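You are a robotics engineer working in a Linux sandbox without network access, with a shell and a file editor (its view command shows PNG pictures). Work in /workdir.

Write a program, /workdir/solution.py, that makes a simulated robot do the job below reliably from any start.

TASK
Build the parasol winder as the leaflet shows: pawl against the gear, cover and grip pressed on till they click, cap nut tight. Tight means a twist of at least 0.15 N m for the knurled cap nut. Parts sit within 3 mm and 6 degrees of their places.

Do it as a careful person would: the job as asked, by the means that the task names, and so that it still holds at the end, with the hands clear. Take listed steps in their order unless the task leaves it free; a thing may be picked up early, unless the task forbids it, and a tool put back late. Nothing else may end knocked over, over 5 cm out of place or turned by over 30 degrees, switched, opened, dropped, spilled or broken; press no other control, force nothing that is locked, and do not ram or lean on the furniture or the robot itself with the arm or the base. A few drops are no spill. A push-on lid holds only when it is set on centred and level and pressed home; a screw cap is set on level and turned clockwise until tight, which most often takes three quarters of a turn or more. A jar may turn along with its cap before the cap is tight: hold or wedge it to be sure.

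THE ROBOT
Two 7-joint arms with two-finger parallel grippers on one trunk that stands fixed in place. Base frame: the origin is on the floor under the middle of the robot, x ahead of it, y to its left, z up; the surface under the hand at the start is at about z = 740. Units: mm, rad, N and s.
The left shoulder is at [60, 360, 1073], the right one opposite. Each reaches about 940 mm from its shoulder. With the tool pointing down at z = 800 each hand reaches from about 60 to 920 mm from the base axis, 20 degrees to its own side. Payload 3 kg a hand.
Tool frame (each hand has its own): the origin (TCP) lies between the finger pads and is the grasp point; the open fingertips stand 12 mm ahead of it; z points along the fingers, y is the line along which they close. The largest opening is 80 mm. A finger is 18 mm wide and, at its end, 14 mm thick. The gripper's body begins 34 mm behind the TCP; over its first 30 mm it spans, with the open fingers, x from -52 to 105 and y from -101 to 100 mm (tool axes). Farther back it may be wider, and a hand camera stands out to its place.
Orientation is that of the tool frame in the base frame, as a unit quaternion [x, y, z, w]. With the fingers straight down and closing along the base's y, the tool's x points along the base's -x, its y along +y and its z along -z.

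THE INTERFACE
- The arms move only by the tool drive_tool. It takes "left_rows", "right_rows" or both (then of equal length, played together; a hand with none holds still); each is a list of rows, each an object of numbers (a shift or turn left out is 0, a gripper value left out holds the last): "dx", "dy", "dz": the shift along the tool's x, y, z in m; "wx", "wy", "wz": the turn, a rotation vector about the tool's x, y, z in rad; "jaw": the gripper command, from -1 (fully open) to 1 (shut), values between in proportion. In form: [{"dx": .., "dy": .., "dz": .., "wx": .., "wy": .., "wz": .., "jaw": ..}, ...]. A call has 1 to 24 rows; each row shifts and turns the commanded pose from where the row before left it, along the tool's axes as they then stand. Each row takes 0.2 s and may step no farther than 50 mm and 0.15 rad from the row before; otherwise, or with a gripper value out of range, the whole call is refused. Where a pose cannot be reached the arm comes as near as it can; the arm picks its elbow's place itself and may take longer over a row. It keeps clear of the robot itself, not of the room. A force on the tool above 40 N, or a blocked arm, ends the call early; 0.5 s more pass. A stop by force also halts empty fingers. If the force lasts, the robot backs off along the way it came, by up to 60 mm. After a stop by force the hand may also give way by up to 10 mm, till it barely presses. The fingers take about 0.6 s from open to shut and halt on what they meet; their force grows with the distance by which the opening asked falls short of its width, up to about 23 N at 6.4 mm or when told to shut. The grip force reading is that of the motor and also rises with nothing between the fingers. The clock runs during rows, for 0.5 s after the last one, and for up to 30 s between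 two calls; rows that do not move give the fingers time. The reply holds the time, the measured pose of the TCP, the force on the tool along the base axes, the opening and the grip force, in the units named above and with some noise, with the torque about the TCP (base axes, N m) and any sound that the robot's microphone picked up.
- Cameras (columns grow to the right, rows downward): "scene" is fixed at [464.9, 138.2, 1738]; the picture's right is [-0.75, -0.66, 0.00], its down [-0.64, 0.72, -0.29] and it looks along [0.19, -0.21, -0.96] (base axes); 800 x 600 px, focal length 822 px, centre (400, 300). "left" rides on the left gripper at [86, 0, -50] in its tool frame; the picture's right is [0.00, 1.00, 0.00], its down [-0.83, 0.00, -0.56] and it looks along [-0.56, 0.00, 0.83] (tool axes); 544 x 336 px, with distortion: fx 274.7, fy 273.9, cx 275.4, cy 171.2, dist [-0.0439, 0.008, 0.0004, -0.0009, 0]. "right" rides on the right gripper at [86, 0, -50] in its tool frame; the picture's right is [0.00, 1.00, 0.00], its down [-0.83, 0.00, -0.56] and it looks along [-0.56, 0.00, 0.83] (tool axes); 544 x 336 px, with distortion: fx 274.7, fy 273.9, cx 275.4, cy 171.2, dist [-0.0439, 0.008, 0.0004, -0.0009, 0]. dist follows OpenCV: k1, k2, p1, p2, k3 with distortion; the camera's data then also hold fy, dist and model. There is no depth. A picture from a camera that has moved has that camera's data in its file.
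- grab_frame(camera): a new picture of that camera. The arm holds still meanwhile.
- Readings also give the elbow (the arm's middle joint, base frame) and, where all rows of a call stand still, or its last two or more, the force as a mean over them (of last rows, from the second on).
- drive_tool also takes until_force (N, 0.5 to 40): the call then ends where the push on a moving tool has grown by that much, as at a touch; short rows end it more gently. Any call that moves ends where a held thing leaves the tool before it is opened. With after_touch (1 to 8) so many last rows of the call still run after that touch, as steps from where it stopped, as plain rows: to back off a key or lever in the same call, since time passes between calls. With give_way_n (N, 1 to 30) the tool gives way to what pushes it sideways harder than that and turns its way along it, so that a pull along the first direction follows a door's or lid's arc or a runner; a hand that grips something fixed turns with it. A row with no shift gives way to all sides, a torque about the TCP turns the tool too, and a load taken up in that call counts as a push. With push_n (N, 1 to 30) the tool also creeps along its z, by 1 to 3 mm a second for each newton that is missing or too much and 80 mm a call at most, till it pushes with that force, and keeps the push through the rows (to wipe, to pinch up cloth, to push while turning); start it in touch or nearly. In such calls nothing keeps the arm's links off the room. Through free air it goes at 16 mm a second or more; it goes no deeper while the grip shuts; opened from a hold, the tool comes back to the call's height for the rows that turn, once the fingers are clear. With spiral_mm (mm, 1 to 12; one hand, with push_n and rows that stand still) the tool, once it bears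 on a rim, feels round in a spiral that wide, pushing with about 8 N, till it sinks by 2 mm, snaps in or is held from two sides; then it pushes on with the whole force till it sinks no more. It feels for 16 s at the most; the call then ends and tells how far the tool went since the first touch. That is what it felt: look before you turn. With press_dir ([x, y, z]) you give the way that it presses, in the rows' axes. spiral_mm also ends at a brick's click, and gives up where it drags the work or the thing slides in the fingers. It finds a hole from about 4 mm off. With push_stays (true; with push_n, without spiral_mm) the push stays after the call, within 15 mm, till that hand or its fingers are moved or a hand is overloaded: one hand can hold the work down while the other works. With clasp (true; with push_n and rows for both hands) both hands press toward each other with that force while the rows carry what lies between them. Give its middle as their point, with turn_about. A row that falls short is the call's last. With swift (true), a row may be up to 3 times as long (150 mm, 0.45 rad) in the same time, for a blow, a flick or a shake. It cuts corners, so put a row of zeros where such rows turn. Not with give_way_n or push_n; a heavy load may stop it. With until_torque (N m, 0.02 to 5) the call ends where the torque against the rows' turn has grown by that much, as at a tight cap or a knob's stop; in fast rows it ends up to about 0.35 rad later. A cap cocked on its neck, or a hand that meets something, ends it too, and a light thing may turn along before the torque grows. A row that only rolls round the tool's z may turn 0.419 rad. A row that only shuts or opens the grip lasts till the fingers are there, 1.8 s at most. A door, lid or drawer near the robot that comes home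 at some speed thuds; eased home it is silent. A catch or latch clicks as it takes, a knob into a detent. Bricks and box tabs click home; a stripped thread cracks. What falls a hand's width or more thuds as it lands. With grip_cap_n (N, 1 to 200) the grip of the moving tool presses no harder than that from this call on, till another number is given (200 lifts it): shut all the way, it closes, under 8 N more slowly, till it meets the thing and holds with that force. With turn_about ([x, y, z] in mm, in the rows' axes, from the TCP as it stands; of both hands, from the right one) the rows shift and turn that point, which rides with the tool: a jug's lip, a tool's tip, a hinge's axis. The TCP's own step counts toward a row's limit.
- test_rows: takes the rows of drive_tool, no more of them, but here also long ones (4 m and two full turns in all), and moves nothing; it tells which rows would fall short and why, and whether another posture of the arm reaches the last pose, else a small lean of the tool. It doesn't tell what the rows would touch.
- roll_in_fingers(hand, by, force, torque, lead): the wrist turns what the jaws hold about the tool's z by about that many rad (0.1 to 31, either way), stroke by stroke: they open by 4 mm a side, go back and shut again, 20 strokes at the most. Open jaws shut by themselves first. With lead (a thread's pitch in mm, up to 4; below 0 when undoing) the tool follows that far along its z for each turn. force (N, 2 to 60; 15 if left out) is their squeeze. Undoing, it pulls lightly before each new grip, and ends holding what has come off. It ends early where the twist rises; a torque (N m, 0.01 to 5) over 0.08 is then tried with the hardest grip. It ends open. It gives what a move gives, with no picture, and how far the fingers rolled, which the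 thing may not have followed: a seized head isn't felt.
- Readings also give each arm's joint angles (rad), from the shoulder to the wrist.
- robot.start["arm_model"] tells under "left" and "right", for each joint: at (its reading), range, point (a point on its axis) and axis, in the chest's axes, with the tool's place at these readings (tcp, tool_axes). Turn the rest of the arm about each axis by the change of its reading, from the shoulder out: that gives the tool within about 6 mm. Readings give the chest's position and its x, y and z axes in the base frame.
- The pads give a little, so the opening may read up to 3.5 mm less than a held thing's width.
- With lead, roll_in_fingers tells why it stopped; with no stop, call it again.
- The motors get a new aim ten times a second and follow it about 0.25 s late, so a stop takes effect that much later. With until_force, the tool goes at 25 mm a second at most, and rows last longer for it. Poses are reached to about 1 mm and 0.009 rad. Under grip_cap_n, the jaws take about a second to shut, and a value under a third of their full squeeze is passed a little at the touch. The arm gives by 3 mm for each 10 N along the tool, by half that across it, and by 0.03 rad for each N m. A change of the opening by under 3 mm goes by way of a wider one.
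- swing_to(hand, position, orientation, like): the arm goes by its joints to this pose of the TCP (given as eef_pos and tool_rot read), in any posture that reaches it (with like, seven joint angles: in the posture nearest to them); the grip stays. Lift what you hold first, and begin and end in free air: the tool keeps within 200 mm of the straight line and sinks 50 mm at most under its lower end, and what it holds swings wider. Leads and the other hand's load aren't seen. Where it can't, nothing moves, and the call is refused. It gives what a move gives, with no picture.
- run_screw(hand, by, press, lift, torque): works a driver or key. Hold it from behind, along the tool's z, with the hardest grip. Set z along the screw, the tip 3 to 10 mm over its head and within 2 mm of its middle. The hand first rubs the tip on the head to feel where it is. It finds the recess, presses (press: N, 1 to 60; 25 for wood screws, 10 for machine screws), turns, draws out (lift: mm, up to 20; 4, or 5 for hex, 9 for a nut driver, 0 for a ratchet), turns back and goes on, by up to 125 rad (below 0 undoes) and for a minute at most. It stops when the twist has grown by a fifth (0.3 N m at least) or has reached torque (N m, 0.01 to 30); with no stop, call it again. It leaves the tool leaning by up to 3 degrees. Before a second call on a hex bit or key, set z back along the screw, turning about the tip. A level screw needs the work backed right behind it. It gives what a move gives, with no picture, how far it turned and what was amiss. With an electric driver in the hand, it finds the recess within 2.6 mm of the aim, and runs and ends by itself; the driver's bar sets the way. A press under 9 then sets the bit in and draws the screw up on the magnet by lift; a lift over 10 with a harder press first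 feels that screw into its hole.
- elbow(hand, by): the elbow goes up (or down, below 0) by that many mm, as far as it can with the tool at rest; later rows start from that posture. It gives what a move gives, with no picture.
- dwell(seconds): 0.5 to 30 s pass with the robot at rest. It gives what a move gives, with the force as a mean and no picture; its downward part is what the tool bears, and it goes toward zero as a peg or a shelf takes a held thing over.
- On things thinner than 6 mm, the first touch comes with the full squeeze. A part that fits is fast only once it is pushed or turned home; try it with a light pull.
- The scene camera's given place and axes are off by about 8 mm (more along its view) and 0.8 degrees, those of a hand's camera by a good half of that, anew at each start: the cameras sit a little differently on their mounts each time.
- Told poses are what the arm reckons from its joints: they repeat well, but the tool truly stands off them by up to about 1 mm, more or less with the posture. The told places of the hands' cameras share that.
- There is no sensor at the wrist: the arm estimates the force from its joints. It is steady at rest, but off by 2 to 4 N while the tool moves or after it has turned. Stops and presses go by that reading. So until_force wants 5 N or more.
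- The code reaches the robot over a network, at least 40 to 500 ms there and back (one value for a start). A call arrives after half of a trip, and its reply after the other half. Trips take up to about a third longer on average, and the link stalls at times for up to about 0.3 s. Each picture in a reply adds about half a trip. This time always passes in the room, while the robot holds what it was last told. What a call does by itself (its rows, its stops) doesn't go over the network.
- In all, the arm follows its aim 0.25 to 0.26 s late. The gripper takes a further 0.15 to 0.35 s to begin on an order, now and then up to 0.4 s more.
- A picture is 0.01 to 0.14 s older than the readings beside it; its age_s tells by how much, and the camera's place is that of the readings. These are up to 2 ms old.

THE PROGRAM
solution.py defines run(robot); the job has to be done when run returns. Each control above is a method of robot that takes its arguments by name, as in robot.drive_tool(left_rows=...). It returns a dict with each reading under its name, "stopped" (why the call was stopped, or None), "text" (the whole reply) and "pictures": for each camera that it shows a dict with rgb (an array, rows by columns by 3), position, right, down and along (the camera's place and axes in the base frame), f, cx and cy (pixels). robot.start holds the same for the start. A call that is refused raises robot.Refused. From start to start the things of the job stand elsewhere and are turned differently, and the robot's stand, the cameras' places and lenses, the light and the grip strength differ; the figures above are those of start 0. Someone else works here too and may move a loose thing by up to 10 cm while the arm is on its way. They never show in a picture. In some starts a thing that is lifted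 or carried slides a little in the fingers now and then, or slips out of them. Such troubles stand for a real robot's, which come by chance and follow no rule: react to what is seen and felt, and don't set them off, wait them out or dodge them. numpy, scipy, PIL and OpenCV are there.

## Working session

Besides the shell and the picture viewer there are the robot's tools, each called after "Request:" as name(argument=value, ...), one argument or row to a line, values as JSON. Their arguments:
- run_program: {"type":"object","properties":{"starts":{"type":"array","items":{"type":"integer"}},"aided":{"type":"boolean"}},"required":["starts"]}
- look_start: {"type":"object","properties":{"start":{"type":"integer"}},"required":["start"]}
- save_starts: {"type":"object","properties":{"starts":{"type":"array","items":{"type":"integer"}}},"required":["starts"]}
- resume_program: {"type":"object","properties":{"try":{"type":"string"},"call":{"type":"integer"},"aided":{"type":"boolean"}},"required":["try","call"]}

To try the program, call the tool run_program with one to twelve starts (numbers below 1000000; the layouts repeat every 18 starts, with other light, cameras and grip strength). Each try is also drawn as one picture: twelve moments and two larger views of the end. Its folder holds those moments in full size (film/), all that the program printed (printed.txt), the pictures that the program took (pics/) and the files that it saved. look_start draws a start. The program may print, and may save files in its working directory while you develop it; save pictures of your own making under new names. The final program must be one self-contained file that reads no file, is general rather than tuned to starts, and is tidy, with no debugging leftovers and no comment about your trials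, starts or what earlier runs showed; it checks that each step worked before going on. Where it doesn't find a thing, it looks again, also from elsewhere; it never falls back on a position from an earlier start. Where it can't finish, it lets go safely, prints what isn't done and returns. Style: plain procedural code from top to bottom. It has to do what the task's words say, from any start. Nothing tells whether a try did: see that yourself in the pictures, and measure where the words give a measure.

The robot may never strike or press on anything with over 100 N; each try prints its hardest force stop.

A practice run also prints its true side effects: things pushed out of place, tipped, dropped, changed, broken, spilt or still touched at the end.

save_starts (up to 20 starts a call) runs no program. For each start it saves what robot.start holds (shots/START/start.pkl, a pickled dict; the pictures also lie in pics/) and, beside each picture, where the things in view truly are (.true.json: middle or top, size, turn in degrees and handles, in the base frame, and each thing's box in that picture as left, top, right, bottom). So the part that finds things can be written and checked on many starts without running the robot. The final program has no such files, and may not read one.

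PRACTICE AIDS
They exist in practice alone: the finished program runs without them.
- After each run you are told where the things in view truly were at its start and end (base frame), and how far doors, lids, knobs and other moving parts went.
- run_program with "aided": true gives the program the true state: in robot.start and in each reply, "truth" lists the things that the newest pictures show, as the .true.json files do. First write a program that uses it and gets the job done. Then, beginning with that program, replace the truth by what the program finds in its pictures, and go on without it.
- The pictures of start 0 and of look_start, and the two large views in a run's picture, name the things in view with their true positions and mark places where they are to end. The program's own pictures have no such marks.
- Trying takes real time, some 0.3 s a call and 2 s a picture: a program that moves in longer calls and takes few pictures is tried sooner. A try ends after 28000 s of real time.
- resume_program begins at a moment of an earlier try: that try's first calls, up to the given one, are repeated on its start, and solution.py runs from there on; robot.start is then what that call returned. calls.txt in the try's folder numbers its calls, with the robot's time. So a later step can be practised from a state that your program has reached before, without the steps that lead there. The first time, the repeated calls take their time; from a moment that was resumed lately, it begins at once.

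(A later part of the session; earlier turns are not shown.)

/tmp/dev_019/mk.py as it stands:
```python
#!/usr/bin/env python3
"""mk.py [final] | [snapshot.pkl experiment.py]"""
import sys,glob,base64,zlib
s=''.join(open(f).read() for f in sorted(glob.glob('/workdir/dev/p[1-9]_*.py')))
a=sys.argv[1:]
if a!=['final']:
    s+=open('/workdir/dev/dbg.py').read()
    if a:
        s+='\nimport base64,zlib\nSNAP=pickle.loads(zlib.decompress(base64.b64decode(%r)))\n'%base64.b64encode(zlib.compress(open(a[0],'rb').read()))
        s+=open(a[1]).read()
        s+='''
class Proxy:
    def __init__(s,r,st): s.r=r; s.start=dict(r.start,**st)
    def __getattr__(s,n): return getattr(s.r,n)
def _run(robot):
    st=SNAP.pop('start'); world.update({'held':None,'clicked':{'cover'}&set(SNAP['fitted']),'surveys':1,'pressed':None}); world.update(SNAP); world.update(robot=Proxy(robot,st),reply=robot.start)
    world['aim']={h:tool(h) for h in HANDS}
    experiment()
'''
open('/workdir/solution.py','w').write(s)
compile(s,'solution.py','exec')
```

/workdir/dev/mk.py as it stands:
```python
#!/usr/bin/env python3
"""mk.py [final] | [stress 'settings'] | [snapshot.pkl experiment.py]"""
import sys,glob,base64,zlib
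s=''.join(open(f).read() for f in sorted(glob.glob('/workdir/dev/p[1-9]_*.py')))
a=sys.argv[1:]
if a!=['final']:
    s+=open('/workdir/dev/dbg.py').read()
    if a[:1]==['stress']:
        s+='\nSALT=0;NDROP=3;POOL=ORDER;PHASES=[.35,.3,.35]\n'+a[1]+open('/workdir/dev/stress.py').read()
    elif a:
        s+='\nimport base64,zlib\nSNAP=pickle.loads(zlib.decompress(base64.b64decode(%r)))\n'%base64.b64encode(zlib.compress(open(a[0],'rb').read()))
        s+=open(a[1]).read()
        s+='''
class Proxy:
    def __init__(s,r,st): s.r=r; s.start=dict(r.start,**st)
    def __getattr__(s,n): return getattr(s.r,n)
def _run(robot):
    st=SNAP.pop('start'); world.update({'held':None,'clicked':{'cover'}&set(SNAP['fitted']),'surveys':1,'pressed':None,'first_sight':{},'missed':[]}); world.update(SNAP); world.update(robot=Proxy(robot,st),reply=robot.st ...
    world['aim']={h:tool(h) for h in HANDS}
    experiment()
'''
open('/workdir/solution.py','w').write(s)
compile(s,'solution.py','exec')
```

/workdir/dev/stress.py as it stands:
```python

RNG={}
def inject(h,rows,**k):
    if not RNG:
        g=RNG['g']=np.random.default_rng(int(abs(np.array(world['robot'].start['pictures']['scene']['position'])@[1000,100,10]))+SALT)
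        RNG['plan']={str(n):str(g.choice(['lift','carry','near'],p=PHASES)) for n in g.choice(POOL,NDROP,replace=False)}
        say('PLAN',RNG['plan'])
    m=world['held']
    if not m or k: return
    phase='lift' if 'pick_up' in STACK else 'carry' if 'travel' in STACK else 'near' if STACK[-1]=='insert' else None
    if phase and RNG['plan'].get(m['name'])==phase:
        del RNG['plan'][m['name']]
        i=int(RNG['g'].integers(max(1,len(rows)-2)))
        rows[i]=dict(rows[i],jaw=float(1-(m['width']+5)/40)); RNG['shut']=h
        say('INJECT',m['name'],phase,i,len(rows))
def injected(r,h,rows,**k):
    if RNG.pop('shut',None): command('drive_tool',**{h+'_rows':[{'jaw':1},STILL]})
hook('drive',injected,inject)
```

View /workdir/runs/035_start44/film.png

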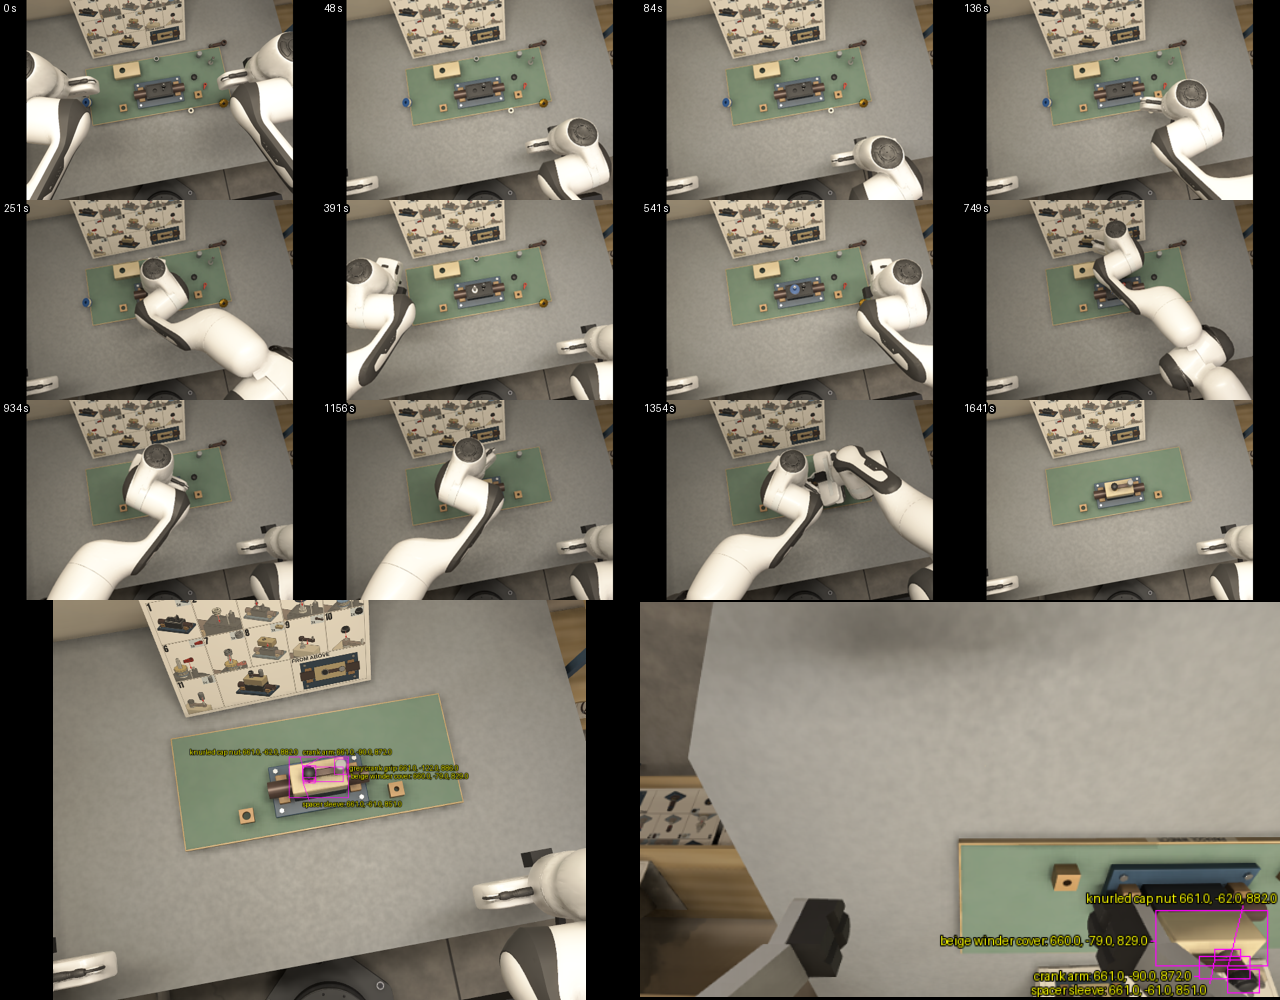

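```bash
cd /workdir && python3 dev/mk.py final && wc solution.py && sed -n 1,420p solution.py
```

```text
 1666 10156 79975 solution.py
"""Builds the parasol winder: bush, spindle, spool, gear, pawl, spacer, cover, crank, nut, grip.

Lengths are in mm and angles in rad. A pose is a 4x4 matrix. Each part's own frame has its origin
at the foot of its bore, with z up the bore. Parts are found by matching their edges in the
pictures of the hand cameras, which are first calibrated on the housing.
"""
from itertools import product

import cv2
import numpy as np
from scipy import ndimage, spatial
from scipy.spatial.transform import Rotation

# ---------------------------------------------------------------- poses

UP = np.array([0.0, 0.0, 1.0])
inv = np.linalg.inv
norm = np.linalg.norm


def frame(place=(0, 0, 0), axes=np.eye(3)):
    pose = np.eye(4)
    pose[:3, :3], pose[:3, 3] = axes, place
    return pose


def shift(x=0.0, y=0.0, z=0.0):
    return frame((x, y, z))


def turn(x=0.0, y=0.0, z=0.0):
    return frame(axes=cv2.Rodrigues(np.array([x, y, z], float))[0])


def turn_of(pose):
    return Rotation.from_matrix(pose[:3, :3]).as_rotvec()


def carry(pose, points):
    return np.asarray(points, float) @ pose[:3, :3].T + pose[:3, 3]


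def about(point, motion):
    return shift(*point) @ motion @ inv(shift(*point))


def yaw_of(pose):
    return np.arctan2(pose[1, 0], pose[0, 0])


def tilt_of(pose):
    return np.arccos(np.clip(pose[2, 2], -1, 1))


def wrap(angle, period=2 * np.pi):
    return (angle + period / 2) % period - period / 2


def between(a, b, share):
    axes = (a @ turn(*(share * turn_of(inv(a) @ b))))[:3, :3]
    return frame(a[:3, 3] + share * (b[:3, 3] - a[:3, 3]), axes)


# ---------------------------------------------------------------- shapes

def ring(radius, corners=36, x=0.0, y=0.0, start=0.0):
    angle = start + np.arange(corners) * 2 * np.pi / corners
    return np.c_[x + radius * np.cos(angle), y + radius * np.sin(angle)]


def slab(length, width, x=0.0, y=0.0):
    return np.array([[1, 1], [-1, 1], [-1, -1], [1, -1]]) * [length / 2, width / 2] + [x, y]


def star(*rings):
    return np.stack(rings, 1).reshape(-1, 2)


def cells_of(shape, points):
    cell = np.rint((points[..., :2] - shape["corner"]) / shape["grain"]).astype(int)
    return cell[..., 1].clip(0, shape["top"].shape[0] - 1), cell[..., 0].clip(0, shape["top"].shape[1] - 1)


def inside(shape, points):
    cells = cells_of(shape, points)
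    return (points[..., 2] > shape["bottom"][cells]) & (points[..., 2] < shape["top"][cells])


def prism_edges(outline, low, high, side, spacing):
    """Rows of: point, tangent, the normals of the two faces that meet there, and 1 if they meet smoothly."""
    rows = []
    along = np.c_[np.roll(outline, -1, 0) - outline, np.zeros(len(outline))]
    length = norm(along, axis=1)
    along /= length[:, None]
    outward = side * np.cross(along, UP)
    for i, corner in enumerate(outline):
        count = max(1, round(length[i] / spacing))
        for share in (np.arange(count) + 0.5) / count:
            point = corner + share * length[i] * along[i, :2]
            rows.append([*point, high, *along[i], *outward[i], *UP, 0])
            rows.append([*point, low, *along[i], *outward[i], *-UP, 0])
        count = round((high - low) / spacing) if side > 0 else 0
        for share in (np.arange(count) + 0.5) / max(count, 1):
            smooth = outward[i] @ outward[i - 1] > 0.8
            rows.append([*corner, low + share * (high - low), *UP, *outward[i], *outward[i - 1], smooth])
    return rows


def build_shape(solids, holes=(), spacing=1.2, grain=0.2):
    """A thing made of upright prisms (outline, low, high): its height maps, edge points and sparser skin points."""
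    corners = np.vstack([np.c_[outline, np.full(len(outline), z)] for outline, *levels in solids for z in levels])
    corner = corners[:, :2].min(0) - 2
    size = np.ceil((corners[:, :2].max(0) + 2 - corner) / grain).astype(int)[::-1]
    bottom, top = np.full(size, 1e3, np.float32), np.full(size, -1e3, np.float32)
    rows = []
    for side, prisms in ((1, solids), (-1, holes)):
        for outline, low, high in prisms:
            cells = np.rint((outline - corner) / grain * 16).astype(np.int32)
            area = cv2.fillPoly(np.zeros(size, np.uint8), [cells], 1, shift=4) > 0
            if side > 0:
                bottom[area], top[area] = np.minimum(bottom[area], low), np.maximum(top[area], high)
            elif high < top[area].max():
                bottom[area] = high
            else:
                top[area] = low
            rows += prism_edges(outline, low, high, side, spacing)
    shape = {"corner": corner, "grain": grain, "bottom": bottom, "top": top, "solids": solids, "corners": corners,
             "middle": (corners.min(0) + corners.max(0)) / 2, "span": norm(np.ptp(corners, axis=0))}
    rows = np.array(rows)
    level = rows[:, 5] == 0
    beside = rows[:, :3] + 2 * grain * (rows[:, 6:9] + np.where(level, -1, 1)[:, None] * rows[:, 9:12])
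    shape["edges"] = rows = rows[~inside(shape, beside)]
    shape["skin"] = rows[np.unique(rows[:, :3] // 4, axis=0, return_index=True)[1], :3]
    return shape


def barrelled(shape, heights, swell):
    """Widens a round shape by a factor that changes with the height, and rounds off its top."""
    for points in (shape["edges"], shape["skin"]):
        points[:, :2] *= np.interp(points[:, 2], heights, swell)[:, None]
    shape["edges"][shape["edges"][:, 2] == heights[-1], 12] = 1
    return shape


HEX_BORE = ring(6.65, 6)
SHAPES = {
    "bush": build_shape([(ring(8), 0, 11.7), (ring(12.1), 11.7, 18.6)], [(ring(5.3), 0, 18.6)]),
    "spindle": build_shape([(ring(4.9, 20), 0, 16), (ring(11.1), 16, 19), (ring(6.35, 6), 19, 74),
                            (ring(3.8, 20), 74, 83.2)]),
    "spool": build_shape([(ring(19.1, 90), 0, 2.2), (ring(17, 90), 2.2, 15.6), (ring(19.1, 90), 15.6, 18)],
                         [(HEX_BORE, 0, 18)]),
    "gear": build_shape([(star(ring(17.7, 12, start=-0.105), ring(20.45, 12)), 0, 8)], [(HEX_BORE, 0, 8)]),
    "pawl": build_shape([(ring(7), 0, 8.7), (np.array([[22.5, 1.3], [3.4, 5.5], [3.4, -5.5], [22.5, -1.3]]), 0, 8.7)],
                        [(ring(3.25, 20), 0, 8.7)]),
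    "spacer": build_shape([(ring(11.6), 0, 13.6)], [(ring(6.8), 0, 13.6)]),
    "cover": build_shape([(slab(109.4, 57.4, 18), 0, 42.6)], [(ring(12.5), 39, 42.6)], 2.0, 0.3),
    "crank": build_shape([(ring(12), 0, 16), (slab(52, 13, 34), 0, 9.7), (ring(9, 30, 60.3), 0, 10),
                          (ring(4.05, 20, 60.3), 10, 27.2)], [(HEX_BORE, 0, 16)]),
    "nut": build_shape([(star(ring(12.1, 10, start=-0.314), ring(13.4, 10, start=-0.07), ring(13.4, 10, start=0.07)),
                         0, 10.2), (ring(10.7), 10.2, 13.8)], [(ring(4.3, 20), 0, 9)]),
    "grip": barrelled(build_shape([(ring(10.2), 0, 37.2)], [(ring(4.45, 20), 0, 20)]),
                      (0, 12, 24, 35, 37.2), (1.06, 1.135, 1.135, 1.09, 1)),
    "housing": build_shape(
        [(slab(200, 110), 0, 11.8), (slab(110, 58), 11.8, 56), (ring(8.1, 30, 20, 11), 56, 85.4),
         (ring(2.9, 20, 20, 11), 85.4, 94.5), (ring(2, 12, 15.6, -6), 56, 92.5)]
        + [(ring(5.7, 6, x, y, np.pi / 6), 11.8, 14.8) for x in (-86.6, 86.6) for y in (-43.4, 43.4)],
        [(ring(8.3, 36, -18), 44, 56)], 3.0, 0.3),
    "pole": build_shape([(slab(210, 39), 12, 43), (slab(210, 26), 12, 52), (slab(108, 56), 12, 59),
                         (slab(32, 62, 78), 12, 30), (slab(32, 62, -78), 12, 30)], (), 4.0, 0.5),
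    "blocks": build_shape([(slab(30, 30, -160, -40), 0, 20), (slab(30, 30, 160, -40), 0, 20)], (), 3.0, 0.5),
    "board": build_shape([(slab(600, 250, 0, 35), -10.6, 0)], (), 4.0, 0.5),
    "mat": build_shape([(slab(594, 244, 0, 35), -0.1, 0)], (), 4.0, 0.5),
    "leaflet": build_shape([(slab(420, 297, 0, 154.5), 0, 0.1), (slab(124, 68.5, 118, 52.8), 0, 0.1)], (), 6.0, 1.0),
}
FIXED = ("housing", "pole", "blocks", "board")
ORDER = ("bush", "spindle", "spool", "gear", "pawl", "spacer", "cover", "crank", "nut", "grip")
TABLE_HEIGHT = 740.0
BOARD_THICKNESS = 10.6
LEAFLET_SLOPE = 1.05

# How many times a part looks the same in a full turn about its bore; 0 for round ones.
FOLDS = {"bush": 0, "spindle": 6, "spool": 6, "gear": 6, "pawl": 1,
         "spacer": 0, "cover": 1, "crank": 1, "nut": 10, "grip": 0}
# The turns in which a toppled part comes to rest.
LYING, FLIPPED = turn(x=np.pi / 2), turn(x=np.pi)
TOPPLED = {"bush": [turn(x=1.23), FLIPPED], "spindle": [turn(x=1.67)], "spool": [LYING],
           "gear": [LYING @ turn(z=0.26), FLIPPED], "pawl": [LYING @ turn(z=-0.26)], "spacer": [LYING],
           "cover": [LYING @ turn(z=side * np.pi / 2) for side in range(4)] + [FLIPPED],
           "crank": [turn(y=0.05) @ LYING, turn(y=0.05) @ LYING.T, turn(y=-0.15) @ FLIPPED],
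           "nut": [LYING, FLIPPED], "grip": [LYING, FLIPPED]}
# Warmth, greenness and brightness against the grey table.
COLOURS = {"cover": (0.3, 0.05, 0.05), "spool": (-0.78, -0.02, -0.35), "gear": (1.15, 0.33, -0.55),
           "pawl": (1.05, -0.35, -0.5), "crank": (0.22, -0.03, -0.7), "nut": (0, 0, -0.95), "bush": (0.09, 0.02, 0.17),
           "spindle": (0.02, 0.03, -0.35), "grip": (-0.01, 0, -0.12), "spacer": (0.02, 0.02, -0.3)}
HAND_SHADOW = np.array([0.05, 0, -0.22])


def finger_boxes(width):
    """Both fingers as boxes (low corner, high corner) in the tool frame."""
    boxes = np.array([[(-9, 0, -8), (9, 14, 12)], [(-10, 6, -19), (10, 21, -8)], [(-11, 11, -38), (11, 27, -19)]], float)
    boxes[:, :, 1] += width / 2
    return np.vstack([boxes, np.sort(boxes * [1, -1, 1], axis=1)])


def box_corners(boxes):
    picks = np.array(list(np.ndindex(2, 2, 2)))
    return boxes[:, picks, np.arange(3)]


# ---------------------------------------------------------------- pictures and edge matching

CAMERA = frame((86.3, -0.5, -50.8), Rotation.from_rotvec((-0.4686, -0.4678, 1.5207)).as_matrix())


def make_view(picture, width, mount):
    """A hand camera's picture, made ready for edge matching; the fingers hide what lies outside the width."""
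    axes = np.array([picture["right"], picture["down"], picture["along"]]).T
    rgb = cv2.GaussianBlur(np.asarray(picture["rgb"], np.float32), (0, 0), 0.8)
    tone = 20000 * np.log(rgb + 40)
    slope = np.dstack([cv2.Scharr(tone, cv2.CV_32F, 1, 0), cv2.Scharr(tone, cv2.CV_32F, 0, 1)]) / 32
    view = {"rgb": np.rint(rgb).astype(np.uint8), "slope": slope.astype(np.int16),
            "grain": float(np.percentile(norm(slope, axis=2), 35)) + 100,
            "told": frame(picture["position"], Rotation.from_matrix(axes).as_matrix()), "width": width,
            "focal": np.array([picture["f"], picture.get("fy", picture["f"])]),
            "centre": np.array([picture["cx"], picture["cy"]]), "dist": picture.get("dist", np.zeros(5))}
    return mounted(view, mount)


def mounted(view, mount):
    """Sets a view's camera pose, where mount is the true camera in the told one's frame, and masks the fingers."""
    view["pose"] = view["told"] @ mount
    view["tool"] = view["told"] @ inv(CAMERA)
    fingers = silhouette(view, carry(view["tool"], box_corners(finger_boxes(view["width"]))), 3)
    view["free"] = np.pad(1 - fingers[3:-3, 3:-3], 3)
    return view


def silhouette(view, bodies, margin=0):
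    """The pixels that convex bodies, each given by its corners, cover."""
    mask = np.zeros(view["rgb"].shape[:2], np.uint8)
    for corners in bodies:
        corners = corners[carry(inv(view["pose"]), corners)[:, 2] > 20]
        if len(corners):
            cv2.fillConvexPoly(mask, cv2.convexHull(np.rint(project(view, corners)).astype(np.int32)), 1)
    return cv2.dilate(mask, np.ones((2 * margin + 1, 2 * margin + 1), np.uint8))


def bodies_of(name, pose):
    return [carry(pose, np.c_[np.vstack([outline, outline]), np.repeat((low, high), len(outline))])
            for outline, low, high in SHAPES[name]["solids"]]


def project(view, points):
    local = (points - view["pose"][:3, 3]) @ view["pose"][:3, :3]
    x, y = np.moveaxis(np.clip(local[..., :2] / np.maximum(local[..., 2:], 1), -3, 3), -1, 0)
    k1, k2, p1, p2 = view["dist"][:4]
    r2 = x * x + y * y
    scale = 1 + r2 * (k1 + k2 * r2)
    bent = np.stack([x * scale + 2 * p1 * x * y + p2 * (r2 + 2 * x * x),
                     y * scale + 2 * p2 * x * y + p1 * (r2 + 2 * y * y)], -1)
    return bent * view["focal"] + view["centre"]


def sample(image, pixels, how=cv2.INTER_LINEAR):
    pixels = np.asarray(pixels, np.float32)
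    if pixels.size == 0:
        return np.zeros(pixels.shape[:-1] + image.shape[2:], image.dtype)
    values = cv2.remap(image, pixels.reshape(len(pixels), -1, 2), None, how)
    return values.reshape(pixels.shape[:-1] + image.shape[2:])


def hidden(things, points, eye):
    """Which points an eye cannot see for the things, each given as shape and pose."""
    blocked = np.zeros(len(points), bool)
    for shape, pose in things:
        starts = carry(inv(pose), points)
        rays = carry(inv(pose), eye) - starts
        rays /= norm(rays, axis=1)[:, None]
        steps = np.geomspace(3 * shape["grain"], shape["span"], 36)
        blocked |= inside(shape, starts[:, None] + steps[:, None] * rays[:, None]).any(1)
    return blocked


def seen_edges(view, shape, pose, others=(), every=1):
    """The edge points of a shape that a view shows: places, pixels, normals in the picture, on the outline or not."""
    eye = carry(inv(pose), view["pose"][:3, 3])
    rows = shape["edges"]
    ray = eye - rows[:, :3]
    first, second = (ray * rows[:, 6:9]).sum(1) > 0, (ray * rows[:, 9:12]).sum(1) > 0
    outline = first != second
    keep = np.flatnonzero(outline | (first & (rows[:, 12] == 0)))[::every]
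    rows, outline = rows[keep], outline[keep]
    lifted = rows[:, :3] + 1.5 * shape["grain"] * (rows[:, 6:9] + rows[:, 9:12])
    points = carry(pose, rows[:, :3])
    pixels = project(view, points)
    keep = ~hidden([(shape, np.eye(4))], lifted, eye) & ~hidden(others, points + UP, view["pose"][:3, 3])
    keep &= sample(view["free"], pixels, cv2.INTER_NEAREST) > 0
    along = project(view, carry(pose, rows[:, :3] + 0.2 * rows[:, 3:6])) - pixels
    length = norm(along, axis=1)
    keep &= length > 0.04 * view["focal"][0] / norm(eye)
    normal = along[:, ::-1] * [1, -1] / np.maximum(length, 1e-9)[:, None]
    return points[keep], pixels[keep], normal[keep], outline[keep]


def edge_strength(view, pixels, normal):
    """How clearly an edge runs across each normal, in units of the picture's grain."""
    slope = sample(view["slope"], pixels)
    nx, ny = normal[:, None, :1], normal[:, None, 1:]
    across = norm(slope[..., :3] * nx + slope[..., 3:] * ny, axis=-1)
    along = norm(slope[..., :3] * ny - slope[..., 3:] * nx, axis=-1)
    return np.maximum(across - along, 0) / view["grain"], across


def match_edges(view, shape, pose, reach, others=()):
    """For each seen edge point: place, pixels per mm of its motion, offset to the picture's edge, weight."""
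    points, pixels, normal, outline = seen_edges(view, shape, pose, others)
    offsets = np.arange(-reach - 0.5, reach + 0.75, 0.5)
    strength, across = edge_strength(view, pixels[:, None] + offsets[:, None] * normal[:, None], normal)
    across = ndimage.gaussian_filter1d(across, 0.8, axis=1, mode="nearest")
    peak = (across[:, 1:-1] >= across[:, :-2]) & (across[:, 1:-1] > across[:, 2:])
    merit = peak * np.sqrt(strength[:, 1:-1]) * np.exp(-(offsets[1:-1] / reach) ** 2)
    each, best = np.arange(len(points)), merit.argmax(1) + 1
    before, at, after = (across[each, best + k] for k in (-1, 0, 1))
    offset = offsets[best] + 0.25 * np.clip((after - before) / np.maximum(2 * at - before - after, 1e-9), -1, 1)
    clear = strength[each, best] ** 2 * peak[each, best - 1]
    gain = np.stack([((project(view, points + step) - pixels) * normal).sum(1) for step in np.eye(3) / 10], 1) * 10
    return points, gain, offset, clear / (clear + 4) * np.where(outline, 1, 0.6) / (1 + (3 * offset / reach) ** 2) ** 2


def edge_maps(view):
    """For eight directions, how clearly an edge runs across that direction at or next to each pixel."""
    if "maps" not in view:
        across = [norm(view["slope"][..., :3] * np.cos(angle) + view["slope"][..., 3:] * np.sin(angle), axis=2)
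                  for angle in np.arange(8, dtype=np.float32) * np.pi / 8]
        clear = (np.maximum(np.array(across) - np.roll(across, 4, 0), 0) / view["grain"]) ** 2
        view["maps"] = np.array([cv2.GaussianBlur(255 * view["free"] * c / (c + 4), (0, 0), 0.7) for c in clear], np.uint8)
    return view["maps"]


def sweep(views, shape, pose, offsets, others=(), every=3):
    """How well a shape's edges match, from 0 to 1, when its pose is shifted by each of the offsets."""
    total, count = np.zeros(len(offsets)), 30.0 / every
    shifts = np.c_[offsets, np.ones(len(offsets))].astype(np.float32)
    for view in views:
        points, pixels, normal, outline = seen_edges(view, shape, pose, others, every)
        gain = project(view, points[:, None] + np.eye(3)) - pixels[:, None]
        maps, weight = edge_maps(view), np.where(outline, 1, 0.4).astype(np.float32)
        pixels[:, 1] += np.rint(np.arctan2(normal[:, 1], normal[:, 0]) * 8 / np.pi) % 8 * maps.shape[1]
        moved = shifts @ np.concatenate([gain, pixels[:, None]], 1, dtype=np.float32)
        total += weight @ sample(maps.reshape(-1, maps.shape[2]), moved, cv2.INTER_NEAREST)
        count += weight.sum()
    return total / count / 255


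def best_shift(views, shape, tries, others=(), every=3):
    """For poses, each with its offsets: the score and the pose at the best offset, sorted from the best."""
    found = []
    for pose, offsets in tries:
        scores = sweep(views, shape, pose, offsets, others, every)
        found.append((scores.max(), shift(*offsets[scores.argmax()]) @ pose))
    return sorted(found, key=lambda entry: -entry[0])


def grid(reach_x, reach_y, step):
    x, y = np.meshgrid(*(step * np.arange(-(reach // step), reach // step + 1) for reach in (reach_x, reach_y)))
    return np.c_[x.ravel(), y.ravel(), np.zeros(x.size)]


def refine(views, shape, pose, spread, reaches=(4, 4, 3, 2, 2), others=(), axes=np.eye(3)):
    """Fits a pose to the edges; spread is how far it may be off along and about the given axes."""
    stiffness, moved = np.diag(1 / np.square(spread)), np.zeros(6)
    for reach in reaches:
        middle = carry(pose, shape["middle"])
        normal, push = stiffness.copy(), -stiffness @ moved
        for view in views:
            points, gain, offset, weight = match_edges(view, shape, pose, reach, others)
            rows = np.c_[gain @ axes, np.cross(points - middle, gain) @ axes]
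            normal += rows.T @ (rows * weight[:, None])
            push += rows.T @ (weight * offset)
        step = np.linalg.solve(normal, push)
        moved += step
        pose = shift(*(axes @ step[:3])) @ about(middle, turn(*(axes @ step[3:]))) @ pose
    return pose


def agreement(views, shape, pose, others=()):
    """The share of a shape's seen edges that lie right on edges of the pictures."""
    weights = np.concatenate([match_edges(view, shape, pose, 4, others)[3] for view in views] + [np.zeros(15)])
    return float(weights.mean())


# ---------------------------------------------------------------- arms

HANDS = {"left": 1, "right": -1}
OTHER = {"left": "right", "right": "left"}
DOWN = turn(y=np.pi)
STILL = {"dx": 0.0}
world = {}


def require(condition, trouble):
    if not condition:
        raise RuntimeError(trouble)


def command(name, **arguments):
    """Calls the robot, keeps its newest readings, and notes the sounds of clips that take or give."""
    try:
        reply = getattr(world["robot"], name)(**arguments)
    except world["robot"].Refused as refusal:
        raise RuntimeError(f"{name} was refused ({refusal})") from refusal
    if "left_eef_pos" in reply:
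        world["reply"] = reply
    sounds = " ".join(line for line in reply["text"].splitlines() if line.startswith("heard"))
    if "snap" in sounds:
        world["clicked"].add(world["pressed"])
    if "pop" in sounds:
        world["clicked"].discard("cover")
    return reply
```

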